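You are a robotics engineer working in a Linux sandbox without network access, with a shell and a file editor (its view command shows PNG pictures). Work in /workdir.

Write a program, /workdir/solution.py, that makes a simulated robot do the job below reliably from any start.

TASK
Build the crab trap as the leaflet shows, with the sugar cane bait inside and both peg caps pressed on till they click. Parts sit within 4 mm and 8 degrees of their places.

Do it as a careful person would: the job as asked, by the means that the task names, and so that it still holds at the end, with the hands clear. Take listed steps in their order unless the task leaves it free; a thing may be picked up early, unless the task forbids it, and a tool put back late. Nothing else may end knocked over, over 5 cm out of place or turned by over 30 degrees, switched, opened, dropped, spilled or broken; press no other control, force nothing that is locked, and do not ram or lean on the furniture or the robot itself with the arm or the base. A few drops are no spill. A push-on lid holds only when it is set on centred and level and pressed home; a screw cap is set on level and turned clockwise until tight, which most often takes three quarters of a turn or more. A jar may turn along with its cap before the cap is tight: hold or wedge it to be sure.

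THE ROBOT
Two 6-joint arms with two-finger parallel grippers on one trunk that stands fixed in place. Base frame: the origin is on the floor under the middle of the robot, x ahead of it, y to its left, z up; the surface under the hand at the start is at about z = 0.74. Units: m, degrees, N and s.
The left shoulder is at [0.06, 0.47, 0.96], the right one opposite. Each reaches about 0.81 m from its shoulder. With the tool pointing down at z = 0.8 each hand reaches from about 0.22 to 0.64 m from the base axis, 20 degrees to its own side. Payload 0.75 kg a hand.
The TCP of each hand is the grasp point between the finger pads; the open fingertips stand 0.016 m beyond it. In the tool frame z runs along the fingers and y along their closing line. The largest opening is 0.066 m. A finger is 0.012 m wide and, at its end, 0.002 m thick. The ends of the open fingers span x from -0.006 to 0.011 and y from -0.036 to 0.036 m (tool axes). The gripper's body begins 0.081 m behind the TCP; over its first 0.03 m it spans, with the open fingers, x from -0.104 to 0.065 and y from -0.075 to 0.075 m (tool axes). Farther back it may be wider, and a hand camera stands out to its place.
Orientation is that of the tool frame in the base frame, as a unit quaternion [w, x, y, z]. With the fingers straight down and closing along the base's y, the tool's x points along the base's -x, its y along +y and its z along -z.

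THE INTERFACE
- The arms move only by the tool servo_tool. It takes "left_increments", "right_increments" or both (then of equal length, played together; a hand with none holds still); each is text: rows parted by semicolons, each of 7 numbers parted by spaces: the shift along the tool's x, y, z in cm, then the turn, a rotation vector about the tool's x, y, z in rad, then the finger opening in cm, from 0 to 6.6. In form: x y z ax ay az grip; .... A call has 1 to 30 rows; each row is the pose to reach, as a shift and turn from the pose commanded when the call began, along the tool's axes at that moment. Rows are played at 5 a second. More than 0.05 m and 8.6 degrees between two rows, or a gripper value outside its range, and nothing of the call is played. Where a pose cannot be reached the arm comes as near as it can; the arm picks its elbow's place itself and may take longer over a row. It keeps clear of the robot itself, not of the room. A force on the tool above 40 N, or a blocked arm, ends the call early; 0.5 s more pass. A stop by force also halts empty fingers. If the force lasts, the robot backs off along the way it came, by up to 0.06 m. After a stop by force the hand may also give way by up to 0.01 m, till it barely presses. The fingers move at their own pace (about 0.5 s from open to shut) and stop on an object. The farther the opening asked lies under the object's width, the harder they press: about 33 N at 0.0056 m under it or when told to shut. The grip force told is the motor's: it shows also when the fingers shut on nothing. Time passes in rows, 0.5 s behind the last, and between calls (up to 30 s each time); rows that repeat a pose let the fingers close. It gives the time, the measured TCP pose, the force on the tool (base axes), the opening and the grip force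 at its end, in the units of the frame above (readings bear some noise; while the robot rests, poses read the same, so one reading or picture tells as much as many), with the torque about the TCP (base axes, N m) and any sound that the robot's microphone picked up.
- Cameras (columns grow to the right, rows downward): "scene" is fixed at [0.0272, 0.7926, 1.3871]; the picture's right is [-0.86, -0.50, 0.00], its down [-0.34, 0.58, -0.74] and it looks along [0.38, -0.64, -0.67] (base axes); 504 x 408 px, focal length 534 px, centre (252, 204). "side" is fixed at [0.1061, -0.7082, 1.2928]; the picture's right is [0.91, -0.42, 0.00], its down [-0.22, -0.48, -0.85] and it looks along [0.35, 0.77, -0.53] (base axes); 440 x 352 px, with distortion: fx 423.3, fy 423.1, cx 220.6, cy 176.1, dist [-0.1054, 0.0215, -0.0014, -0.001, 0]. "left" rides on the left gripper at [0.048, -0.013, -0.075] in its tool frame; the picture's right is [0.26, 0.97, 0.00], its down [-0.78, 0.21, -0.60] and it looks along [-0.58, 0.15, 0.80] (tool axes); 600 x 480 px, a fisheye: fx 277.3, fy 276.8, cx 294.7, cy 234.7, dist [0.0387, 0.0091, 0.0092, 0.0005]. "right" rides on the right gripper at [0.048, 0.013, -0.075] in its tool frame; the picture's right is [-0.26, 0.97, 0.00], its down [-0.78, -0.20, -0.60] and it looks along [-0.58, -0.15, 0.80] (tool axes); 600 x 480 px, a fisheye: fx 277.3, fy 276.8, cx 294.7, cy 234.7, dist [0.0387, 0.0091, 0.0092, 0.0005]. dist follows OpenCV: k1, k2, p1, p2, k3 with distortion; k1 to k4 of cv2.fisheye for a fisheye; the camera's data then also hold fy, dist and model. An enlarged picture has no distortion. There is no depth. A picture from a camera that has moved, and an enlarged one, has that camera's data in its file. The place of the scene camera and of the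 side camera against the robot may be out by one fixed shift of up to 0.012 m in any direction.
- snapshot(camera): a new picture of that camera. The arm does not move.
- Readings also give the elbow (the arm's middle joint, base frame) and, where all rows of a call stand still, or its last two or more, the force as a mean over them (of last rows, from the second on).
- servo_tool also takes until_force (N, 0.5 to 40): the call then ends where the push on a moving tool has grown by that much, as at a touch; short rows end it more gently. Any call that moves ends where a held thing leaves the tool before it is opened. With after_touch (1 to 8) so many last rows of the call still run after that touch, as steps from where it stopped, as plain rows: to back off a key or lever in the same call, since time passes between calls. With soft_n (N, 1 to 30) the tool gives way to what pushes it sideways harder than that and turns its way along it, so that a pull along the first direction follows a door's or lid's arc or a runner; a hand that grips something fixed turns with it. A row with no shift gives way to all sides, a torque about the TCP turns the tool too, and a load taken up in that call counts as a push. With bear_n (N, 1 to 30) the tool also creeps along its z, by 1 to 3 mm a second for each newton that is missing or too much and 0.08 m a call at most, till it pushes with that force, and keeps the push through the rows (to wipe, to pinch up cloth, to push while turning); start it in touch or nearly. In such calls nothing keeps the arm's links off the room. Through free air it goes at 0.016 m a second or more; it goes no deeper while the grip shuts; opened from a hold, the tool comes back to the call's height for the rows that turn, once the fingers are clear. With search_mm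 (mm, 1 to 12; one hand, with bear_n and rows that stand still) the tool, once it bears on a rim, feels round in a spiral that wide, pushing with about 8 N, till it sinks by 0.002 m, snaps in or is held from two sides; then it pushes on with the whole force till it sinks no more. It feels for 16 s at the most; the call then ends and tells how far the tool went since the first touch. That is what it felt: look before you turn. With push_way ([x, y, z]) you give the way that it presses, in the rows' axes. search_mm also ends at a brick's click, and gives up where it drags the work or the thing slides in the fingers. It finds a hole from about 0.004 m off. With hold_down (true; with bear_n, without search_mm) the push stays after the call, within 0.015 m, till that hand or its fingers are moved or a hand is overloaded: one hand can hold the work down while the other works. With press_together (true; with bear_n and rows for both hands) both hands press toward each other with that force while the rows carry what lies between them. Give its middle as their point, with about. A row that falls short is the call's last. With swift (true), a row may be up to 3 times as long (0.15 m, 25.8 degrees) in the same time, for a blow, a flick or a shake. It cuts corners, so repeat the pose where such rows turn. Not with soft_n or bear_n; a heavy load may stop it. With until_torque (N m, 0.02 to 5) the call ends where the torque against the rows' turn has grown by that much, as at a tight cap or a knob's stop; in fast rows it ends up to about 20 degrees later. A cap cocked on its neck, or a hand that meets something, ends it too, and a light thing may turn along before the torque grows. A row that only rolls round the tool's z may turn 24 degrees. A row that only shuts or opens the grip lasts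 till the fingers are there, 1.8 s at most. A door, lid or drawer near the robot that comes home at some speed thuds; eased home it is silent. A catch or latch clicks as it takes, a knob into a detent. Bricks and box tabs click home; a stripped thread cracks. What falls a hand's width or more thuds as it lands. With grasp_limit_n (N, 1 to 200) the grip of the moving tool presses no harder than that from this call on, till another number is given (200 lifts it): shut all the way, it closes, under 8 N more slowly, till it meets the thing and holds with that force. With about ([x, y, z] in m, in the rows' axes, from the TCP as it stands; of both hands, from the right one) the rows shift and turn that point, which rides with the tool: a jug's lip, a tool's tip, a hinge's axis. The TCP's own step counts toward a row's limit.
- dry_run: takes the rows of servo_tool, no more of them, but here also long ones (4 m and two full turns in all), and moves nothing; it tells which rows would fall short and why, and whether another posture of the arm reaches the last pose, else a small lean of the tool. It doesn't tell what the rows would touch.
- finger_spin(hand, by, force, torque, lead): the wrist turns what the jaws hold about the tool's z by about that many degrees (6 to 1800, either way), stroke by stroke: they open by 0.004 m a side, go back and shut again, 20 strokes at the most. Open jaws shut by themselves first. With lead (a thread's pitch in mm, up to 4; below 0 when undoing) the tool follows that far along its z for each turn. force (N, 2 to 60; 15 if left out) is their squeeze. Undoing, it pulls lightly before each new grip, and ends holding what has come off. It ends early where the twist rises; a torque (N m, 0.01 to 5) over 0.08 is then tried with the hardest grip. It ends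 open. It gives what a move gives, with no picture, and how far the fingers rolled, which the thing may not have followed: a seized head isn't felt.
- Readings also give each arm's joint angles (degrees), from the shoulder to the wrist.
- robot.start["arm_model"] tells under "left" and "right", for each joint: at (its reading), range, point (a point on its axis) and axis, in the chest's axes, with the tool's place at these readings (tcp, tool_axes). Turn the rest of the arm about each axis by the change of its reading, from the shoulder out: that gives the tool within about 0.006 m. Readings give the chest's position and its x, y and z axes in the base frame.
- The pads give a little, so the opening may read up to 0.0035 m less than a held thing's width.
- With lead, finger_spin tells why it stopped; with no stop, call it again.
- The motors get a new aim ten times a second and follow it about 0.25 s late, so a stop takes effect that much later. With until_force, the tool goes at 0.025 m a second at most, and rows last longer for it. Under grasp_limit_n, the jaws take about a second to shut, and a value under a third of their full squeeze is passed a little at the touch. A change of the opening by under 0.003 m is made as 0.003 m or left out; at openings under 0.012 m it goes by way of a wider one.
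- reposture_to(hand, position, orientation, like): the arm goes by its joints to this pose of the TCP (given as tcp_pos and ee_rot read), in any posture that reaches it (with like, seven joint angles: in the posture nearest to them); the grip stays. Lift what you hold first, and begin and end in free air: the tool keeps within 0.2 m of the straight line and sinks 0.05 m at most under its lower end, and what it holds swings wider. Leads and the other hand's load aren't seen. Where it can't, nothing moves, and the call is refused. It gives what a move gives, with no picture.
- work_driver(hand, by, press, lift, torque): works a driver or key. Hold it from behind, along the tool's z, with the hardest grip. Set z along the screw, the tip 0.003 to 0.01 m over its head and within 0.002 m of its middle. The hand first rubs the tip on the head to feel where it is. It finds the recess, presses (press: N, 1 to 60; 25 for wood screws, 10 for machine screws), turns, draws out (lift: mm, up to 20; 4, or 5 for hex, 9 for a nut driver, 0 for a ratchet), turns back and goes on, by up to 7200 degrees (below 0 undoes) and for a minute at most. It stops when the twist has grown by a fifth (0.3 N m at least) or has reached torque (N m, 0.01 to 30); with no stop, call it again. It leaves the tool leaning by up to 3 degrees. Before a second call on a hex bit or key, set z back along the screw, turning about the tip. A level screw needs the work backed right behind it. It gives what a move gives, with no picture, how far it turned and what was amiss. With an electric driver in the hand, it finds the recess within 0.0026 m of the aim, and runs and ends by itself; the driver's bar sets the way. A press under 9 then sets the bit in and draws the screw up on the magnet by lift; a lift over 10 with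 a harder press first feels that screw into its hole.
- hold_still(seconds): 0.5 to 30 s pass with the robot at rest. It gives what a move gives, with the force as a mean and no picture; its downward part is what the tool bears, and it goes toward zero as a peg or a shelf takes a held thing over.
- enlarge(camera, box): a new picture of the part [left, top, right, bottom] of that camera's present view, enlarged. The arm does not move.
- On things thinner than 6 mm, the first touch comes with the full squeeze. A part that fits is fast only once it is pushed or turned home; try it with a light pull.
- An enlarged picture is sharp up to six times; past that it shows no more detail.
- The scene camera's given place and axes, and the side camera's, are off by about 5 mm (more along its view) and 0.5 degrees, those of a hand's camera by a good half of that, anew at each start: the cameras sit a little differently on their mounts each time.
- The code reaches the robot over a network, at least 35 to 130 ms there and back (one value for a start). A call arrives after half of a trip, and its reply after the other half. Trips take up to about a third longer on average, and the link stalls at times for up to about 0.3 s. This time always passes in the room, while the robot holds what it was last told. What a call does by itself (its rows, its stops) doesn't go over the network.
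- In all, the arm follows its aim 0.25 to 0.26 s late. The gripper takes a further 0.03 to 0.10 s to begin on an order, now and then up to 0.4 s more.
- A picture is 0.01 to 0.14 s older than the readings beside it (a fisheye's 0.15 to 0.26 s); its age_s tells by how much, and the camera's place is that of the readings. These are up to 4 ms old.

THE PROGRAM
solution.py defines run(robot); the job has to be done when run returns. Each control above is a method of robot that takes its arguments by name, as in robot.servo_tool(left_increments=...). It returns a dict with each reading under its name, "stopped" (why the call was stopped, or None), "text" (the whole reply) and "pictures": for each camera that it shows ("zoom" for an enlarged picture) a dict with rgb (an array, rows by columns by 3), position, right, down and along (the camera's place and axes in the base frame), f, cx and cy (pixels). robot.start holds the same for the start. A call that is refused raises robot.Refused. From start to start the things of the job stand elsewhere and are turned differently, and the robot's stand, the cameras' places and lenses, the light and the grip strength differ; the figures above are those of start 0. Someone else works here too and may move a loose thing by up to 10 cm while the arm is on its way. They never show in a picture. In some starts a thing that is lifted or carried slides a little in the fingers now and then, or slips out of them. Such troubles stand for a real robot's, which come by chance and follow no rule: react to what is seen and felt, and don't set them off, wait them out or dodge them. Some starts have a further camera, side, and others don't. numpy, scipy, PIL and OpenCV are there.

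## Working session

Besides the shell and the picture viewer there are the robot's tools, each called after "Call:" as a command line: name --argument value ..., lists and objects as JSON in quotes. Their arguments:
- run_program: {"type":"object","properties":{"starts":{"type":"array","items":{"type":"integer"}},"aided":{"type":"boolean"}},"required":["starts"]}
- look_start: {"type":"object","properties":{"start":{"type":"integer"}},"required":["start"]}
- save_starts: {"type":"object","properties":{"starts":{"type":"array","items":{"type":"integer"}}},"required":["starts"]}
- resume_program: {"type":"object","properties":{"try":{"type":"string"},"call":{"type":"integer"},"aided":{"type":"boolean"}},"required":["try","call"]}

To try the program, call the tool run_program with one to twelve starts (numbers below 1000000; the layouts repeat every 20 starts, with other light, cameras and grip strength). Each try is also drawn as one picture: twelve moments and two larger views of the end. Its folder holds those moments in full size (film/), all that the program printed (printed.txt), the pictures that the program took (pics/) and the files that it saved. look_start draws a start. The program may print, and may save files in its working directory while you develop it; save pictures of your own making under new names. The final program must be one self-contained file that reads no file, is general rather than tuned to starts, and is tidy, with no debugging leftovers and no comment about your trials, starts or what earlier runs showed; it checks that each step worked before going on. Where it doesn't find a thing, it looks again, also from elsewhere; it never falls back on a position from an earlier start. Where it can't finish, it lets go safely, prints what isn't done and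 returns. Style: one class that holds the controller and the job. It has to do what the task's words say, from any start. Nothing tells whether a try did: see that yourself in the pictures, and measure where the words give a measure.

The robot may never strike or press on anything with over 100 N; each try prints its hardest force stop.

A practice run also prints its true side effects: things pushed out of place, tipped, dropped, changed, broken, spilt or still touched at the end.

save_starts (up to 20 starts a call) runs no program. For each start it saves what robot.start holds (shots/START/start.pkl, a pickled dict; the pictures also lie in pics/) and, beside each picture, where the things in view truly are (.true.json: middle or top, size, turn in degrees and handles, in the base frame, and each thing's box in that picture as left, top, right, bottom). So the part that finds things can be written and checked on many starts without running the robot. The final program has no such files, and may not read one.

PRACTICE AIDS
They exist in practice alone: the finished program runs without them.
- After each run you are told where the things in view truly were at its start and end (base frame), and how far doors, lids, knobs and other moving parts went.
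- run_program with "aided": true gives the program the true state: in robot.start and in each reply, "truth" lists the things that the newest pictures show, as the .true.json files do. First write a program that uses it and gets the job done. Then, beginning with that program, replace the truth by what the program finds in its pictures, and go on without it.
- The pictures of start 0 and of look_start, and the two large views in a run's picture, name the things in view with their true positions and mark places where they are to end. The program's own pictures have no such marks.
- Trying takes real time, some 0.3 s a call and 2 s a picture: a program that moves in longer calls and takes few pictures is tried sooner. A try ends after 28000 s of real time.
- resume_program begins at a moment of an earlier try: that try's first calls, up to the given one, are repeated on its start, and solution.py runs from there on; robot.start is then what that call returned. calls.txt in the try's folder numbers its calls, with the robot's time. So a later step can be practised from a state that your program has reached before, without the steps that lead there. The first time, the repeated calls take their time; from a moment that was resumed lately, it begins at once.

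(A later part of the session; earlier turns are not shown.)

```bash
cd /workdir; cat src/c_vision*
```

```text
class Trouble(Exception):
    """Something did not go as it should; lost is a thing that has to be sought for that."""

    def __init__(self, message, lost=None):
        super().__init__(message)
        self.lost = lost


class Node(SimpleNamespace):
    """A pose in the tree of what is known; it equals only itself."""

    __eq__, __ne__, __hash__ = object.__eq__, object.__ne__, object.__hash__


class CrabTrapBuilder:
    """Sees the parts, moves the arms and builds the trap."""

    # Uncertainties, as three shifts and three turns.
    JOINT_DOUBT = (0.6, 0.8, 0.8, 1.8, 1.8, 3.0)
    SAG_DOUBT = (0.7, 0.7, 0.7, 0.15, 0.15, 0.15)
    MOUNT_DOUBT = (3.0, 3.0, 3.5, 0.3, 0.3, 0.3)
    SHAPE_DOUBT = (0.12, 0.12, 0.12, 0.06, 0.06, 0.06)
    TRAP_DOUBT = (0.8, 0.8, 0.8, 0.3, 0.3, 0.4)

    def __init__(self, robot):
        self.robot = robot
        self.random = np.random.default_rng(0)
        self.shapes = {kind: build_shape(**shape) for kind, shape in SHAPES.items()}
        self.covariance = np.zeros((0, 0))
        self.nodes, self.things, self.heard, self.slid = [], [], "", False
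        self.hints, self.inspected = {}, []
        self.arms = [self.new_arm(hand) for hand in HANDS]
        self.read(robot.start)

    # ---- What is known: a tree of poses with one covariance ----

    def new_node(self, parent, pose, **fields):
        first = len(self.covariance)
        self.covariance = np.pad(self.covariance, (0, 6))
        node = Node(slot=slice(first, first + 6), parent=parent, pose=pose, **fields)
        self.nodes.append(node)
        return node

    def new_arm(self, hand):
        start = self.robot.start
        read, picture = self.read_pose(start, hand), start["pictures"][hand]
        camera = shift(*picture["position"] * 1000)
        camera[:3, :3] = Rotation.from_matrix(
            np.c_[picture["right"], picture["down"], picture["along"]]).as_matrix()
        arm = self.new_node(None, read, hand=hand, offsets=np.zeros(6), command=read,
                            anchored=False, q=joint_angles(hand, read), opening=66.0, held=None,
                            span=0.0, slide=np.zeros(6), cast=np.ones(3, np.float32), setbacks=[])
        arm.tool = self.new_node(arm, shift(), shape=self.shapes["hand"])
        arm.camera = self.new_node(arm.tool, inverse(read) @ camera)
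        self.covariance[arm.slot, arm.slot] = np.diag(np.radians(self.JOINT_DOUBT) ** 2)
        self.doubt(arm.tool, self.SAG_DOUBT)
        self.doubt(arm.camera, self.MOUNT_DOUBT)
        return arm

    def new_thing(self, kind, pose):
        thing = self.new_node(None, pose, kind=kind, shape=self.shapes[kind], fitted=False,
                              relays=0, misses=0)
        self.things.append(thing)
        return thing

    def other(self, arm):
        return self.arms[arm is self.arms[0]]

    def all(self, kind):
        return [thing for thing in self.things if thing.kind == kind]

    def group(self, thing):
        """A thing and the parts that ride on it."""
        return [thing] + [part for part in self.things if part.parent is thing]

    def trap(self):
        return [part for frame in self.all("frame") for part in self.group(frame)]

    @staticmethod
    def read_pose(reply, hand):
        pose = shift(*np.array(reply[hand + "_tcp_pos"]) * 1000)
        pose[:3, :3] = Rotation.from_quat(np.roll(reply[hand + "_ee_rot"], -1)).as_matrix()
        return pose

    def read(self, reply):
        """Takes in a reply's readings. An arm's sag is forgotten as its posture changes."""
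        self.reply = reply
        self.heard += str(reply.get("heard") or "")
        for arm in self.arms:
            q = joint_angles(arm.hand, self.read_pose(reply, arm.hand))
            if np.isnan(q).any():
                side = -1 if arm.hand == "left" else 1
                q = np.delete(reply[arm.hand + "_joint angles"], 2) * (side, 1, 1, side, 1, side)
            keep = np.exp(-length(q - arm.q) / 60)
            self.doubt(arm.tool, np.sqrt(1 - keep ** 2) * np.array(self.SAG_DOUBT), keep)
            arm.tool.pose = twisted(shift(), keep * difference(arm.tool.pose, shift()))
            arm.q, arm.pose = q, tool_pose(arm.hand, q + arm.offsets)
            arm.width = reply[arm.hand + "_width"] * 1000

    def where(self, node):
        return shift() if node is None else self.where(node.parent) @ node.pose

    @staticmethod
    def spread(sigma, lever=(0, 0, 0)):
        """Covariance of a twist whose turns are about a point at -lever from its origin."""
        root = np.diag(np.r_[sigma[:3], np.radians(sigma[3:])])
        root[:3, 3:] = np.cross(root[3:, 3:], lever).T
        return root @ root.T

    def doubt(self, node, sigma, keep=1.0, pivot=None):
        """Makes a pose less certain, in its parent's axes; keep scales what was known."""
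        self.covariance[node.slot] *= keep
        self.covariance[:, node.slot] *= keep
        lever = np.zeros(3) if pivot is None else node.pose[:3, 3] - pivot
        self.covariance[node.slot, node.slot] += self.spread(sigma, lever)

    def attach(self, thing, parent, pose, sigma, pivot=None):
        thing.parent, thing.pose = parent, pose
        self.doubt(thing, sigma, 0.0, pivot)

    def sensitivity(self, node, point):
        """How a point that rides on a node shifts and turns with each unknown."""
        result = np.zeros((6, len(self.covariance)))
        while node is not None:
            if hasattr(node, "offsets"):
                result[:, node.slot] = jacobian(node.hand, node.q + node.offsets, point)
            else:
                axes = self.where(node.parent)[:3, :3].T
                result[:, node.slot] = np.block([
                    [axes, 0 * axes], [np.cross(axes, point - self.where(node)[:3, 3]), axes]]).T
            node = node.parent
        return result

    def learn(self, link, fit):
        """Kalman update by a fit; link tells how the fitted pose depends on the unknowns."""
        gain = self.covariance @ link.T
        change = gain @ fit.pull
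        self.covariance -= gain @ fit.weight @ gain.T
        self.covariance = (self.covariance + self.covariance.T) / 2
        for node in self.nodes:
            if hasattr(node, "offsets"):
                node.offsets += np.degrees(change[node.slot])
                node.pose = tool_pose(node.hand, node.q + node.offsets)
            else:
                node.pose = twisted(node.pose, change[node.slot])

    # ---- Seeing ----

    def view(self, arm, picture=None):
        """A picture of the hand's camera, evenly exposed, with the fingers masked."""
        picture = picture or self.robot.snapshot(camera=arm.hand)["pictures"][arm.hand]
        view = SimpleNamespace(
            arm=arm, edges={}, lens=np.r_[picture["dist"][::-1], 1],
            focal=np.array([picture["f"], picture["fy"]]),
            centre=np.array([picture["cx"], picture["cy"]]) - 0.5)
        image = cv2.GaussianBlur(picture["rgb"].astype(np.float32), (0, 0), 0.7) / arm.cast
        view.clear = self.clear_pixels(view, image.shape[:2])
        view.image = image * float(np.clip(95 / np.median(image[view.clear]), 0.8, 2.0))
        view.paints, view.tones = paint_map(view), np.log(view.image + 15)
        return view

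    def clear_pixels(self, view, size):
        """The pixels that show the room, not the fingers or the lens's dark rim."""
        rows, columns = np.indices(size)
        mask = (np.hypot(columns - view.centre[0], rows - view.centre[1]) > 315) | (rows > 440)
        mask = np.pad(mask[1:-1, 1:-1], 1, constant_values=True).astype(np.uint8)
        for piece, side in itertools.product(FINGER_PIECES, (1, -1)):
            points = apply(inverse(view.arm.camera.pose),
                           np.add(piece, (0, view.arm.width / 2, 0)) * (1, side, 1))
            ahead = points[points[:, 2] >= 1]
            cuts = [ahead + (point - ahead) * (ahead[:, 2:] - 1) / (ahead[:, 2:] - point[2])
                    for point in points[points[:, 2] < 1]]
            points = np.vstack([ahead] + cuts)
            order = cv2.convexHull(np.float32(points[:, :2] / points[:, 2:]), returnPoints=False)
            hull = unit(points[order.ravel()])
            rim = np.linspace(hull, np.roll(hull, -1, 0), 8, axis=1).reshape(-1, 3)
            cv2.fillPoly(mask, [np.round(project(view, rim)).astype(np.int32)], 1)
        return cv2.dilate(mask, np.ones((7, 7), np.uint8)) == 0

    def pixels(self, view, points):
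        return project(view, apply(inverse(self.where(view.arm.camera)), points))

    def in_sight(self, view, thing, points, moved):
        """Indices of a thing's points that nothing else hides; moved holds poses on trial."""
        camera = self.where(view.arm.camera)
        seen = np.flatnonzero(pixel_values(view.clear, self.pixels(view, points))
                              & ~hidden(PLATFORM, points, camera[:3, 3]))
        for other in self.things + [self.other(view.arm).tool]:
            if other is not thing and len(seen):
                back = inverse(moved[other] if other in moved else self.where(other))
                local, eye = apply(back, points[seen]), apply(back, camera[:3, 3])
                aside = length(np.cross(unit(local - eye), other.shape.middle - eye))
                if aside.min() < length(other.shape.size) / 2:
                    seen = seen[~hidden(other.shape, local, eye)]
        return seen

    def outline(self, view, group, pose):
        """Visible edge points, about three pixels apart, and their directions.

        The group is a thing at this pose followed by the parts that ride on it.
        """
        if group[0].kind == "fingers":
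            return apply(pose, group[0].edges[:, :3]), group[0].edges[:, 3:] @ pose[:3, :3].T
        moved = {group[0]: pose, **{part: pose @ part.pose for part in group[1:]}}
        found = []
        for part, place in moved.items():
            eye = apply(inverse(place), self.where(view.arm.camera)[:3, 3])
            edges = silhouette(part.shape, eye)
            sight = edges[:, :3] - eye
            across = length(np.cross(unit(sight), edges[:, 3:6]))
            spacing = 2 * view.focal[0] * across / length(sight)
            edges = edges[np.arange(len(edges)) * 0.618034 % 1 < spacing / 3]
            edges = edges[~hidden(part.shape, edges[:, :3], eye)]
            points = apply(place, rounded(edges, part.shape.bevel, eye))
            seen = self.in_sight(view, part, points, moved)
            found.append(np.c_[points, edges[:, 3:6] @ place[:3, :3].T][seen])
        return np.split(np.vstack(found), 2, axis=1)

    def painted_points(self, view, group, pose):
        """Points of a thing at which its colours should show, and these colours."""
        if group[0].kind == "fingers":
            return np.zeros((0, 3)), np.zeros(0, int)
        inner = apply(pose, group[0].shape.inner)
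        seen = self.in_sight(view, group[0], inner, {part: pose @ part.pose for part in group[1:]})
        return inner[seen], group[0].shape.coats[seen]

    def linearise(self, view, points, directions, origin):
        """Pixels and normals of edge points, and how a twist moves them along the normals."""
        back = inverse(self.where(view.arm.camera))
        local = apply(back, points)
        pixels = project(view, local)
        slopes = np.stack([project(view, local + 0.01 * axis) - pixels
                           for axis in back[:3, :3].T], axis=1) / 0.01
        normals = unit(np.einsum("nij,ni->nj", slopes, directions))[:, ::-1] * (-1, 1)
        push = np.einsum("nij,nj->ni", slopes, normals)
        return pixels, normals, np.c_[push, np.cross(points - origin, push)]

    def search(self, view, group, pose, prior):
        """The pose within the prior whose edges and colour best match the picture."""
        points, directions = self.outline(view, group, pose)
        if len(points) < 10:
            return pose
        some = self.random.permutation(len(points))[:110]
        points, origin = points[some], pose[:3, 3]
        _, normals, slopes = self.linearise(view, points, directions[some], origin)
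        values, vectors = np.linalg.eigh(prior)
        root = vectors * np.sqrt(np.maximum(values, 0))
        motion = (slopes @ root).T @ (slopes @ root) / len(points)
        reach = np.sqrt(np.trace(motion))
        if reach < 1.3:
            return pose
        bins = np.round(np.arctan2(normals[:, 1], normals[:, 0]) / np.pi * 8).astype(int) % 8
        inner, coats = (values[:40] for values in self.painted_points(view, group, pose))
        points = np.vstack([points, inner])
        back = inverse(self.where(view.arm.camera))
        blurs = [blur for blur in (5.0, 2.5) if reach > 1.6 * blur] + [1.2, 1.2]
        samples = 1.3 * self.random.standard_normal((int(min(2000, 200 * reach)), 6))
        for blur in blurs:
            twists = samples @ root.T
            turns = back[:3, :3] @ Rotation.from_rotvec(twists[:, 3:]).as_matrix()
            local = ((points - origin) @ np.swapaxes(turns, 1, 2)
                     + apply(back, origin + twists[:, :3])[:, None])
            pixels = project(view, local.astype(np.float32))
            score = pixel_values(edge_map(view, blur), pixels[:, :len(bins)], bins).mean(1)
            score = score * np.sqrt(blur)
            if len(inner):
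                score += 0.25 * pixel_values(view.paints, pixels[:, len(bins):], coats).mean(1)
            best = samples[np.argsort(0.002 * (samples ** 2).sum(1) - score)[:25]]
            jitter = np.linalg.cholesky(inverse(2 * np.eye(6) + 3 * motion / blur ** 2))
            samples = np.vstack([best, np.repeat(best, 20, 0)
                                 + self.random.standard_normal((500, 6)) @ jitter.T])
        return twisted(pose, root @ best[0])

    def fit(self, view, group, start, prior, guess=None):
        """Fits a group's edges to the picture; None where too little of it is in sight."""
        prior = prior + self.spread(self.TRAP_DOUBT if len(group) > 1 else self.SHAPE_DOUBT)
        pose = self.search(view, group, start, prior) if guess is None else guess
        for widths in ((2.0, 1.4), (1.0, 0.8, 0.8)):
            points, directions = self.outline(view, group, pose)
            if len(points) < 10:
                return None
            points, directions = apply(inverse(pose), points), directions @ pose[:3, :3]
            for width in widths:
                pixels, normals, slopes = self.linearise(
                    view, apply(pose, points), directions @ pose[:3, :3].T, pose[:3, 3])
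                offsets, support = edge_offsets(view, pixels, normals, width)
                weighted = slopes.T * support * 0.5 / width ** 2
                information = weighted @ slopes
                blend = inverse(np.eye(6) + information @ prior)
                pull = blend @ weighted @ (offsets + slopes @ difference(pose, start))
                pose = twisted(start, prior @ pull)
        inner, coats = self.painted_points(view, group, pose)
        colours = pixel_values(view.paints, self.pixels(view, inner), coats)
        return SimpleNamespace(
            pose=pose, pull=pull, weight=blend @ information, surprise=pull @ prior @ pull,
            count=len(points), edges=support.mean(), shown=len(inner),
            colour=colours.mean() if len(inner) > 3 else 1.0)

    def link(self, view, thing):
        """How the thing's pose against the camera depends on the unknowns."""
        origin = self.where(thing)[:3, 3]
        return self.sensitivity(thing, origin) - self.sensitivity(view.arm.camera, origin)

    def slack(self, thing):
        """Covariance of a shift that a thing may have made unnoticed."""
        if thing.fitted:
            return self.spread((1, 1, 1.5, 1, 2.5, 1))
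        if thing.parent:
            return self.spread((5, 0.1, 8, 0.3, 7, 0.3), thing.pose[:3, 3] - PAD)
        if self.racked(thing):
            return np.pad(np.outer(6 * thing.pose[:3, 0], 6 * thing.pose[:3, 0]), (0, 3))
        return self.spread((6, 6, 0, 0, 0, 4))

    @staticmethod
    def racked(thing):
        return thing.kind in PLATES and not thing.parent and not lies(thing.pose)

    def keep_in_slot(self, plate):
        """Takes in that both ends of a plate stand in the nearest slot of the rack."""
        rack, ends = self.all("rack")[0], apply(plate.pose, [(-50, 0, 0), (50, 0, 0)])
        link = rack.pose[:3, 1] @ np.array(
            [self.sensitivity(plate, end) - self.sensitivity(rack, end) for end in ends])[:, :3]
        across = apply(inverse(rack.pose), ends)[:, 1]
        miss = min((slot - across for slot in RACK_SLOTS), key=length)
        weight = inverse(link @ self.covariance @ link.T + 0.6 ** 2 * np.eye(2))
        self.learn(link, SimpleNamespace(pull=weight @ miss, weight=weight))

    def track(self, view, group, thorough=False):
        """Refines a group's pose by a picture: True, False where it isn't there, None if unseen."""
        thing = group[0]
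        link, pose = self.link(view, thing), self.where(thing)
        prior = link @ self.covariance @ link.T
        fit = self.fit(view, group, pose, prior)
        self.note("fit", view, group, fit)
        if fit is None:
            return None
        if thorough and (fit.edges < 0.68 or fit.surprise > 15):
            own = link[:, thing.slot]
            wider = self.fit(view, group, pose, prior + own @ self.slack(thing) @ own.T)
            self.note("wider", view, group, wider)
            needed = max(0.55, fit.edges + self.convincing(fit) * (0.02 + 0.9 / np.sqrt(fit.count)))
            if wider and self.convincing(wider) and wider.edges > needed:
                self.covariance[thing.slot, thing.slot] += self.slack(thing)
                fit = wider
        if self.convincing(fit):
            self.learn(link, fit)
            return True
        return False if fit.count > 20 or fit.shown > 0.7 * len(thing.shape.inner) else None

    @staticmethod
    def convincing(fit):
        return fit.edges > 0.5 and fit.colour > 0.1 and fit.surprise < 40

    def calibrate_mount(self, view):
        """Finds the camera's place on the hand and its colour cast by the grey fingers."""
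        arm = view.arm
        first, last = FINGER_EDGES[:, :3], FINGER_EDGES[:, 3:]
        points = np.linspace(first, last, 16)[1:-1].reshape(-1, 3) + (0, arm.width / 2, 0)
        edges = np.c_[points, np.tile(unit(last - first), (14, 1))]
        fingers = SimpleNamespace(kind="fingers", edges=np.vstack([edges, edges * (1, -1, 1, 1, -1, 1)]))
        bare = SimpleNamespace(**{**vars(view), "edges": {}, "clear": np.ones_like(view.clear)})
        tool = self.where(arm.tool)
        link = self.sensitivity(arm.tool, tool[:3, 3]) - self.sensitivity(arm.camera, tool[:3, 3])
        fit = self.fit(bare, [fingers], tool, link @ self.covariance @ link.T)
        self.note("fit", view, [fingers], fit)
        if self.convincing(fit):
            self.learn(link, fit)
        grey = view.image[5:400, 90:-90][~self.clear_pixels(view, view.clear.shape)[5:400, 90:-90]]
        grey = grey[grey.sum(1) < np.percentile(grey.sum(1), 60)] + 1
        arm.cast = np.clip(np.median(grey / grey[:, 1:2], axis=0), 0.7, 1.4) ** 0.6

    def note(self, *what):
        pass
```

```bash
cd /workdir; cat src/e_motion*; cat dev/m7.py; cat dev/mk.sh; cat dev/final.py
```

```text
    # ---- Moving ----

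    @staticmethod
    def commanded(arm, q):
        """The pose to command for these true joint angles, given the joints' sag and friction."""
        frames = joint_frames(arm.hand, q)
        elbow, hand = (apply(inverse(frames[0]), point)[0]
                       for point in (frames[2][:3, 3], apply(frames[5], (0, 0, 80))))
        sag = np.array([0, 0.00195 * hand + 0.0012 * elbow, 0.00195 * (hand - elbow), 0, 0, 0])
        friction = (0.29, 0.22, 0.2, 0.14, 0.15, 0.3) + 0.42 * abs(sag)
        aims = q - arm.offsets - sag + friction * arm.slide
        return tool_pose(arm.hand, np.clip(aims, *(JOINT_RANGE + (0.5, -0.5)).T))

    def anchor(self, arm):
        """Holds the tool where it is, in free air, by a command whose pose is known."""
        if not arm.anchored:
            arm.command = self.commanded(arm, arm.q + arm.offsets)
            rotation = np.roll(Rotation.from_matrix(arm.command[:3, :3]).as_quat(), 1)
            try:
                self.read(self.robot.reposture_to(
                    hand=arm.hand, position=(arm.command[:3, 3] / 1000).tolist(),
                    orientation=rotation.tolist()))
                arm.anchored = True
            except self.robot.Refused:
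                arm.command = tool_pose(arm.hand, arm.q)

    def send(self, arm, commands, opening=None, **options):
        """Plays commanded poses, a row each if they are near enough; tells why not, if not."""
        arm.opening = arm.opening if opening is None else float(np.clip(opening, 0, 66))
        poses = [arm.command]
        for goal in commands:
            step = difference(goal, poses[-1])
            parts = int(max(length(step[:3]) / 48, length(step[3:]) / 0.146)) + 1
            poses += list(between(poses[-1], goal, parts + 1)[1:])
        for first in range(1, len(poses), 30):
            batch = np.array(poses[first:first + 30])
            rows = [(*difference(step, shift()) * (0.1, 0.1, 0.1, 1, 1, 1), arm.opening / 10)
                    for step in inverse(arm.command) @ batch]
            text = "; ".join(" ".join(f"{value:.5f}" for value in row) for row in rows)
            reply = self.robot.servo_tool(**{arm.hand + "_increments": text}, **options)
            self.read(reply)
            arm.command = batch[-1]
            if reply["stopped"]:
                arm.command, arm.anchored = tool_pose(arm.hand, arm.q), False
                return reply["stopped"]
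            for key in reply:
                if "out of reach" in key:
                    arm.command, arm.anchored = self.commanded(arm, arm.q + arm.offsets), False
                    return reply[key]
        return None

    def follow(self, arm, path, opening=None, rest=0):
        """Leads the joints along true joint angles, a row each, against their friction."""
        commands, last = [], arm.q + arm.offsets
        for q in path:
            push = np.clip((q - last) / 0.12, -1, 1)
            arm.slide, last = push + (1 - abs(push)) * 0.7 * arm.slide, q
            commands.append(self.commanded(arm, q))
        if stopped := self.send(arm, commands + commands[-1:] * rest, opening):
            raise self.setback(arm, f"the {arm.hand} arm was stopped: {stopped}")

    def setback(self, arm, message, lost=None):
        """A trouble with an arm's present pose, which plans will avoid from now on."""
        arm.setbacks.append(self.where(arm.tool))
        arm.anchored = False
        return Trouble(message, lost)

    @staticmethod
    def paced(arm, path, pace):
        """A dense joint path cut into rows of at most pace mm, the last ones shorter."""
        poses = tool_pose(arm.hand, path)
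        turns = Rotation.from_matrix(poses[1:, :3, :3] @ np.swapaxes(poses[:-1, :3, :3], 1, 2))
        rows = np.maximum(length(np.diff(poses[:, :3, 3], axis=0)) / pace, turns.magnitude() / 0.13)
        rows = np.r_[0, np.cumsum(rows + 1e-9)]
        ease = min(1.0, rows[-1] / 3)
        marks = np.linspace(0, rows[-1] - ease, int(rows[-1] - ease) + 2)[1:]
        marks = np.r_[marks, rows[-1] - ease / 3, rows[-1]] if ease > 0.5 else np.r_[rows[-1]]
        return np.stack([np.interp(marks, rows, angles) for angles in path.T], axis=1)

    def angles(self, arm, poses):
        """True joint angles that bring the tool to these poses."""
        q = joint_angles(arm.hand, poses @ inverse(arm.tool.pose))
        if not within_limits(q - arm.offsets, -1).all():
            raise Trouble(f"the {arm.hand} arm does not reach there")
        return q

    def glide(self, arm, goal, pace=15.0, opening=None, rest=0):
        """Moves the tool straight to a pose."""
        path = self.angles(arm, between(self.where(arm.tool), goal, 12))
        self.follow(arm, self.paced(arm, path, pace), opening, rest)

    def settle(self, arm, goal, across=1.5, height=2.0, tries=4):
        """Corrects the tool's place until it is near enough to a pose."""
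        for _ in range(tries):
            error = difference(goal, self.where(arm.tool))
            if length(error[:2]) < across and abs(error[2]) < height:
                return
            self.follow(arm, [self.angles(arm, goal)])
        if length(difference(goal, self.where(arm.tool))[:3]) > 3:
            arm.anchored = False

    def grip(self, arm, opening, rows=3, **options):
        self.send(arm, [arm.command] * rows, opening, **options)

    def surroundings(self):
        """The robot's stand, the table and what else must be kept off."""
        found = [(shift(), np.vstack([ROBOT_BOXES, TABLE_BOX]))]
        for tray in self.all("tray"):
            found.append((tray.pose, np.array(NEIGHBOURS)))
            for (y0, z0), (y1, z1), x0, x1 in LEAFLETS:
                slope = turn("x", np.degrees(np.arctan2(z1 - z0, y1 - y0)))
                found.append((tray.pose @ shift(0, y0, z0) @ slope,
                              np.array([(x0, x1, 0, np.hypot(y1 - y0, z1 - z0), -3, 3)])))
        return found

    def solids(self, things):
        return [(self.where(thing), thing.shape.bounds) for thing in things]

    def obstacles(self, *without):
        return self.surroundings() + self.solids(t for t in self.things if t not in without)

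    @staticmethod
    def limbs(arm, q):
        """An arm at these joint angles as obstacles."""
        frames = joint_frames(arm.hand, q)
        return [(frames[1], LINK_BOX), (frames[2], LINK_BOX), (frames[6], arm.tool.shape.boxes)]

    @staticmethod
    def room(arm, poses, balls, obstacles):
        """The gaps between a hand at these poses and the obstacles or the robot's own guard."""
        read = tool_pose(arm.hand, joint_angles(arm.hand, poses) - arm.offsets)
        return np.minimum(clearance(poses, balls, obstacles),
                          clearance(read, balls, [(shift(), ROBOT_BOXES)]) - ROBOT_GUARD)

    @staticmethod
    def raised(arm, pose, height, back):
        """Joint angles with the tool at this height, drawn back at least so far to the shoulder."""
        inward = unit((SHOULDERS[arm.hand] - pose[:3, 3]) * (1, 1, 0))
        lifted = [shift(*inward[:2] * pull, max(0, height - pose[2, 3])) @ pose
                  for pull in range(back, 200, 10)]
        q = joint_angles(arm.hand, np.array(lifted))
        return np.clip(q[np.argmax(q[:, 2] > 24)], *(JOINT_RANGE + (6, -6)).T + arm.offsets)

    @staticmethod
    def balls(arm, opening=0):
        """The hand and its load as balls in tool axes."""
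        balls = hand_balls(max(arm.width, opening))
        if arm.held:
            load = arm.held.shape.balls
            balls = np.vstack([balls, np.c_[apply(arm.held.pose, load[:, :3]), load[:, 3]]])
        return balls

    def free_way(self, arm, goal, balls):
        """Joint angles at the corners of a way to a pose that keeps the balls off everything."""
        start, first, last = self.where(arm.tool), arm.q + arm.offsets, self.angles(arm, goal)
        other = self.other(arm)
        obstacles = self.obstacles(arm.held) + self.limbs(other, other.q + other.offsets)
        ends = clearance(np.array([start, goal]), balls, obstacles)

        def shortfall(bends):
            count = 48 // (len(bends) - 1)
            path = np.vstack([np.linspace(a, b, count) for a, b in zip(bends, bends[1:])])
            poses = tool_pose(arm.hand, path)
            gone = np.r_[0, np.cumsum(length(np.diff(poses[:, :3, 3], axis=0)))]
            wanted = np.minimum(*(np.minimum(28, gap + 0.2 * np.maximum(way - 25, 0))
                                  for gap, way in zip(ends, (gone, gone[-1] - gone))))
            return np.maximum(wanted - clearance(poses, balls, obstacles), 0)

        options = [np.array([first, last])]
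        for out, back, lift in itertools.product((0, 70), (0, 70), range(40, 241, 40)):
            height = min(start[2, 3], goal[2, 3]) + lift
            options.append(np.array([first, self.raised(arm, start, height, out),
                                     self.raised(arm, goal, height, back), last]))
        best, least = None, np.full(1, np.inf)
        for attempt in range(500):
            if attempt < len(options):
                bends = options[attempt]
            else:
                bends = np.linspace(first, last, 4) if len(best) == 2 else best.copy()
                bends = bends if len(bends) == 5 else np.insert(bends, 2, bends[1:3].mean(0), 0)
                bends[self.random.integers(1, 4)] += self.random.normal(
                    0, self.random.choice((0.3, 1, 2)) * np.array((4, 4, 6, 6, 8, 10)))
                if not reachable(bends[1:-1] + (0, 0, 5, 0, 0, 0)).all():
                    continue
            lack = least if np.isnan(bends).any() else shortfall(bends)
            if length(lack) + lack.max() < length(least) + least.max():
                best, least = bends, lack
            if least.max() < 3:
                break
        self.note("travel", arm, attempt, least.max(), ends)
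        if least.max() > 15:
            arm.setbacks.append(goal)
            raise Trouble(f"the {arm.hand} arm has no free way")
        return best

    def travel(self, arm, goal, opening=None, rest=2):
        """Takes the tool to a pose by a way that keeps it and its load off everything."""
        self.anchor(arm)
        bends = self.free_way(arm, goal, self.balls(arm, opening or 0))
        legs = [self.paced(arm, np.linspace(a, b, 14), 34.0) for a, b in zip(bends, bends[1:])]
        self.follow(arm, np.vstack(legs), opening, rest)

    def make_way(self, arm):
        """Parks every arm but this one at its own side."""
        for other in self.arms:
            park = shift(*SHOULDERS[other.hand] + (230, 0, 120)) @ DOWN
            if other is not arm and length(difference(park, self.where(other.tool))[:3]) > 60:
                self.travel(other, park, rest=0)

def main(b):
    b.build()
#!/bin/bash
# mk.sh main.py : solution.py = core + harness + main
cd /workdir; cat src/[a-x]_*.py dev/harness.py "$@" > solution.py; python3 -m py_compile solution.py && wc -l solution.py
"""Writes the clean solution.py: the sources without the development hooks."""
import glob,re,sys,ast
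src=''.join(open(f).read() for f in sorted(glob.glob('/workdir/src/[a-y]_*.py')))
src=src.replace('''
    def note(self, *what):
        pass
''','')
src=re.sub(r'^ *self\.note\(.*\)\n','',src,flags=re.M)
src=re.sub(r'\n\n\n+(    # ----)',r'\n\n\1',src)
src=re.sub(r'\n+(class Trouble|def run\()',r'\n\n\n\1',src)
assert 'note' not in src
ast.parse(src)
out=sys.argv[1] if len(sys.argv)>1 else '/workdir/solution.py'
open(out,'w').write(src)
print(len(src.splitlines()),'lines; long:',[i+1 for i,l in enumerate(src.splitlines()) if len(l)>100])
```

```bash
cd /workdir; cat src/d_find*
```

```text
    # ---- Finding ----

    def heights(self, things):
        """A map of the bench in the tray's axes: how high a part would stand at each place.

        Where there is no standing, off the bench or on another part, it is very high.
        """
        tray, corner = self.all("tray")[0].pose, BENCH[::2]
        heights = np.zeros((np.diff(BENCH)[::-2] / MAP_CELL).astype(int), np.float32)
        blocks = [(tray, box, 999) for box in NEIGHBOURS] + [(shift(), PLATFORM.boxes[0], 999)]
        blocks += [(self.where(thing), box, box[5] if thing.kind in STANDS else 999)
                   for thing in things for box in thing.shape.bounds]
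        for pose, box, height in sorted(blocks, key=lambda block: block[2]):
            cells = (apply(inverse(tray) @ pose, corners(box))[:, :2] - corner) / MAP_CELL
            cv2.fillConvexPoly(heights, cv2.convexHull(np.round(cells).astype(np.int32)), height)
        heights[[0, -1]] = heights[:, [0, -1]] = 999
        return heights

    def on_map(self, values, points):
        """A map's values under these points."""
        local = apply(inverse(self.all("tray")[0].pose), points)
        return pixel_values(values, (local[..., :2] - BENCH[::2]) / MAP_CELL)

    @staticmethod
    def stances(thing):
        """The ways that a thing can stand or lie on a spot."""
        spins = range(0, 360, 5)
        if thing.kind in STANDS:
            spins = range(-120, -59, 5)
        elif thing.kind in SMALL:
            spins = (0,) if thing.kind in ROUND else range(0, 180, 15)
        found = list(turn("z", spins))
        if thing.kind in SMALL:
            found += list(turn("z", range(0, 360, 15)) @ thing.shape.lying)
        return np.array(found)

    def places(self, view, thing):
        """Poses in which a thing could be, where the picture shows its colour."""
        kind, shape = thing.kind, thing.shape
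        holders = self.all("rack" if kind in PLATES else "tray")
        if kind in PLATES or kind == "stick":
            slots = itertools.product(range(-80, 81, 4), RACK_SLOTS) if kind in PLATES else [(0, 0)]
            poses = level(holders[0].pose, TABLE) @ np.array([shift(*slot) for slot in slots])
        else:
            step = 4.0 if min(shape.size[:2]) < 30 else 8.0
            spots = np.mgrid[180:700:step, -600:700:step, TABLE:TABLE + 1].reshape(3, -1).T
            pixels = self.pixels(view, spots + (0, 0, 45 if kind == "rack" else 12))
            colours = pixel_values(view.paints, pixels)[:, np.unique(shape.coats)]
            spots, stances = spots[colours.max(1) > 0.5], self.stances(thing)
            poses = np.tile(stances, (len(spots), 1, 1))
            poses[:, :3, 3] += np.repeat(spots, len(stances), axis=0)
        return poses

    def grounded(self, thing, poses):
        """Those poses that are clear of other parts, raised onto the stand under them."""
        if thing.kind == "tray":
            return poses
        reach = np.maximum(thing.shape.size / 2 - 7, 0) * (thing.kind != "stick")
        foot = thing.shape.middle + np.linspace((-1, 0, 0), (1, 0, 0), 25) * reach
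        heights = self.heights(other for other in self.things
                               if other is not thing and not other.parent)
        heights[:int(OVERHANG / MAP_CELL) + 3] = 999
        under = self.on_map(heights, apply(poses, foot)).max(1)
        poses[:, 2, 3] += under
        return poses[under < {"lever": 19, "frame": 1, "roof": 1}.get(thing.kind, 11)]

    def colouring(self, view, shape, poses, count):
        """How well a shape's colours show inside it, and not round it, at each pose.

        Only what stands out from the ground round it counts, as a shade may tint that alike.
        """
        local = (inverse(self.where(view.arm.camera)) @ poses).astype(np.float32)
        inside, outside = (project(view, apply(local, points[:count]))
                           for points in (shape.inner, shape.outer))
        ground = np.median(pixel_values(view.tones, outside), axis=1, keepdims=True)

        def painted(pixels, coats):
            contrast = np.minimum(length(pixel_values(view.tones, pixels) - ground) / 0.3, 1)
            return (pixel_values(view.paints, pixels, coats) * contrast).mean(1)

        return painted(inside, shape.coats[:count]) - 0.5 * painted(outside, shape.paint)

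    def likely_places(self, view, thing, within):
        """The few poses whose colours match best, no two of them alike."""
        shape, poses = thing.shape, self.places(view, thing)
        if within:
            away = apply(poses, shape.middle) - apply(self.where(thing), shape.middle)
            poses = poses[length(away[:, :2]) < within]
        distance = length(poses[:, :3, 3] - self.where(view.arm.camera)[:3, 3])
        poses = self.grounded(thing, poses[distance < 545 + 0.4 * length(shape.size)])
        for count, keep in ((12, 4000), (70, 600)):
            score = self.colouring(view, shape, poses, count)
            poses = poses[np.argsort(-score)[:min(keep, (score > 0.15).sum())]]
        marks = apply(poses, corners(np.c_[-shape.size, shape.size] / 2) + shape.middle)
        left, found = np.ones(len(poses), bool), []
        while left.any() and len(found) < 8:
            found.append(left.argmax())
            left &= length(marks - marks[found[-1]]).max(1) > 10 + 0.06 * length(shape.size)
        return [*poses[found], *poses[~lies(poses)][:2]]

    def whole(self, thing, fit):
        """Whether enough of a thing is in sight to tell how it stands."""
        return fit.shown > (0.55 if len(self.group(thing)) < 3 else 0.25) * len(thing.shape.inner)

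    def merit(self, view, thing, fit):
        return fit.edges + 0.3 * self.colouring(view, thing.shape, fit.pose[None], 70)[0]

    def other_stances(self, view, thing, place):
        """Poses that could be mistaken for this one."""
        middle = apply(place, thing.shape.middle)
        if thing.kind in ("frame", "roof", "lever"):
            return [shift(*middle) @ turn("z", 180) @ shift(*-middle) @ place]
        sight = middle - self.where(view.arm.camera)[:3, 3]
        if thing.kind not in SMALL or length(sight) > 330:
            return []
        poses = self.stances(thing)[::2]
        rise = TABLE + apply(poses, thing.shape.middle)[:, 2] - middle[2]
        poses[:, :3, 3] += (middle + np.outer(rise, sight / sight[2])) * (1, 1, 0) + (0, 0, TABLE)
        return self.grounded(thing, poses)

    def spot(self, view, thing, within=None):
        """The best fit of a thing in the picture, anywhere or near its last place, or None.

        From afar a small part is rather taken to stand than to lie. A fit that is not quite
        good enough is a hint where to look more closely, and counts for more when seen again.
        """
        fits, scope = [], 16 if thing.kind == "tray" else 3

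        def weigh(poses, spin_doubt):
            for pose in poses:
                link = self.sensitivity(view.arm.camera, pose[:3, 3])
                prior = link @ self.covariance @ link.T
                prior += self.spread((scope, scope, 0, 0, 0, spin_doubt))
                fit = self.fit(view, self.group(thing), pose, prior)
                if fit and self.convincing(fit) and self.whole(thing, fit):
                    fit.merit = self.merit(view, thing, fit) - lies(pose) * 2 / fit.count
                    spin = turn("z", np.degrees(difference(fit.pose, pose)[5]))
                    fit.place = shift(*fit.pose[:2, 3]) @ spin @ shift(*-pose[:2, 3]) @ pose
                    fits.append(fit)
            fits.sort(key=lambda fit: -fit.merit)

        weigh(self.likely_places(view, thing, within), 4)
        if not fits:
            return None
        weigh(self.other_stances(view, thing, fits[0].place), 8)
        self.note("spot", view, thing, fits)
        middle = apply(fits[0].place, thing.shape.middle)
        again = any(length(middle - point) < 15 for point in self.inspected)
        margin = fits[0].merit + 0.07 * again - 0.7 - 0.85 / np.sqrt(fits[0].count)
        if margin > 0:
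            self.hints.pop(thing.kind, None)
            return fits[0]
        if margin > -0.18 and not within:
            self.hints[thing.kind] = middle
        return None

    def adopt(self, view, thing, found):
        """Forgets where a thing was and takes it to be where it was spotted."""
        spins = turn("z", ALIKE[thing.kind])
        if lies(found.place):
            spins = np.array([shift(), thing.shape.reversed if thing.kind == "bait" else shift()])
        spin = spins[((found.place @ spins) * thing.pose)[:, :3, :3].sum((1, 2)).argmax()]
        self.attach(thing, None, found.place @ spin, (50, 50, 0.05, 0.02, 0.02, 15))
        thing.misses = 0
        if self.racked(thing):
            self.keep_in_slot(thing)
        link = self.link(view, thing)
        prior = link @ self.covariance @ link.T
        fit = self.fit(view, self.group(thing), thing.pose, prior, found.pose @ spin)
        if fit:
            self.learn(link, fit)

    def review(self, view, thing):
        """Spots a loose thing afresh, and tells whether that gave a better pose for it."""
        link = self.link(view, thing)
        kept = self.fit(view, self.group(thing), thing.pose, link @ self.covariance @ link.T)
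        if kept is None or not self.whole(thing, kept):
            return False
        sound = self.convincing(kept)
        found = self.spot(view, thing, 35 if sound else 130)
        if not found or sound and found.merit < self.merit(view, thing, kept) + 0.025:
            return False
        self.note("review", thing.kind, difference(found.place, thing.pose), found.merit)
        self.adopt(view, thing, found)
        return True

    def shows_hole(self, view, thing):
        """Whether the picture shows a hole in what is taken to be a round part's top."""
        pose, top = self.where(thing), thing.shape.size[2]
        sight = unit(self.where(view.arm.camera)[:3, 3] - apply(pose, (0, 0, top)))
        points = np.vstack([circle(0, 0, radius, top, 12)[0] for radius in (1.2, 7.5)])
        pixels = self.pixels(view, apply(pose, points))
        if sight @ pose[:3, 2] < 0.5 or not pixel_values(view.clear, pixels).all():
            return False
        middle, ring = np.median(pixel_values(view.image, pixels).sum(1).reshape(2, -1), axis=1)
        self.note("hole", middle, ring)
        return middle < 0.65 * ring

    def missing(self):
        """The kinds of the things that are yet to be found."""
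        return [kind for i, kind in enumerate(KIT) if KIT[:i].count(kind) >= len(self.all(kind))]

    def discover(self, view):
        """Seeks in a picture all that is missing."""
        for kind in self.missing():
            if kind != "tray" and not self.all("rack" if kind in PLATES else "tray"):
                continue
            shape = self.shapes["stocked rack" if kind == "rack" else kind]
            found = self.spot(view, Node(kind=kind, shape=shape))
            if found:
                thing = self.new_thing(kind, found.place)
                thing.shape = shape
                self.adopt(view, thing, found)
                thing.shape = self.shapes[kind]

    def look(self, arm, *sought):
        """Takes a picture and refines every thing in it; tells of the sought ones what it found."""
        return self.study(self.view(arm), sought)

    def study(self, view, sought=(), afresh=()):
        """Tracks all things, and spots afresh those that are amiss and those asked for."""
        trap, found = self.trap(), {}
        for plate in filter(self.racked, self.things):
            self.keep_in_slot(plate)
        if len(trap) > 1:
            found[trap[0]] = self.track(view, trap, trap[0] in sought)
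        for thing in sorted(self.things, key=lambda thing: -length(thing.shape.size)):
            found.setdefault(thing, self.track(view, [thing], thing in sought and thing not in found))
        for thing, seen in found.items():
            near = length((self.where(thing) - self.where(view.arm.camera))[:3, 3]) < 400
            amiss = seen is False and (near or thing in sought)
            loose = not thing.parent and thing.kind not in STANDS
            if loose and (amiss or thing in afresh) and self.review(view, thing):
                found[thing] = True
            thing.misses = 0 if found[thing] else thing.misses + amiss
        self.note("look", view)
        return [found[thing] for thing in sought]

    def vantage(self, arms, point, distance, tilt, spin, limbs=()):
        """The arm and pose to see a point from about this distance and direction, if any."""
        table = np.array(list(itertools.product(
            range(-30, 21, 10), range(-60, 61, 15), (1.2, 1.0, 0.85, 0.7))))
        poses = turn("z", spin + table[:, 1]) @ turn("y", -tilt - table[:, 0]) @ DOWN
        sight = CAMERA + np.outer(distance * table[:, 2], (-0.15, 0, 0.99))
        poses[:, :3, 3] = point - np.einsum("nij,nj->ni", poses[:, :3, :3], sight)
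        blind = hidden(PLATFORM, apply(poses, CAMERA), np.array([point[0] - 18, point[1], TABLE]))
        costs = (((table - (0, 0, 1)) / (10, 25, 0.15)) ** 2).sum(1) + 50 * blind + np.array([
            self.strain(arm, poses, 0) + 15 * bool(arm.held) + self.crowding(
                self.room(arm, poses, self.balls(arm), [*self.obstacles(arm.held), *limbs]) - 25)
            for arm in arms])
        which, best = np.unravel_index(costs.argmin(), costs.shape)
        return [(arms[which], poses[best])] if np.isfinite(costs.min()) else []

    def lookout(self, point, distance, tilt, spin=0):
        """Yields a picture of a point from about this distance and direction, if within reach."""
        for arm, pose in self.vantage(self.arms, point, distance, tilt, spin):
            with contextlib.suppress(Trouble):
                self.make_way(arm)
                self.travel(arm, pose, None if arm.held else 66)
            yield self.view(arm)

    def tour(self, lost=None):
        """Pictures of the bench from one place after another, first of where a thing was."""
        self.hints, self.inspected = {}, []
        if lost:
            point = apply(self.where(lost), lost.shape.middle)
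            for distance, tilt in ((330, 8), (400, 25)):
                yield from self.lookout((*point[:2], TABLE), distance, tilt)
        for number, (x, y, distance, tilt) in enumerate(LOOKOUTS):
            while self.hints and (lost or number > 2):
                kind, point = self.hints.popitem()
                if sum(length(point - other) < 30 for other in self.inspected) < 2:
                    self.inspected.append(point)
                    yield from self.lookout(point, 220 + 0.6 * length(self.shapes[kind].size),
                                            *self.random.uniform((0, -40), (20, 40)))
            tray = self.all("tray")[0].pose if self.all("tray") else FIRST_GLANCE
            yield from self.lookout(apply(tray, (x, y, 0)), distance, tilt)

    def survey(self):
        """Looks along the bench until every part is found, then closely at the frame.

        What later pictures do not bear out is forgotten; after two tours in vain, all is.
        """
        for afresh in (True, False) * 2:
            if afresh:
                self.things, trust = [], {}
            for number, view in enumerate(self.tour()):
                known = list(self.things)
                for thing, seen in zip(known, self.study(view, known, known)):
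                    trust[thing] = 1 if seen else trust.get(thing, 0) - (seen is False)
                    if trust[thing] < 0 and thing.kind not in STANDS:
                        self.things.remove(thing)
                self.discover(view)
                self.note("survey", view)
                if number >= 2 and not self.missing():
                    return self.seek(self.all("frame")[0])
        raise Trouble("not found: " + ", ".join(self.missing()))

    def seek(self, thing):
        """Looks for a thing that was not where it was thought to be."""
        for view in self.tour(thing):
            if self.study(view, [thing], [thing])[0] and thing.kind not in SMALL:
                return
            found = self.spot(view, thing)
            if found:
                return self.adopt(view, thing, found)
        raise Trouble(f"the {thing.kind} is nowhere to be seen", thing)
```

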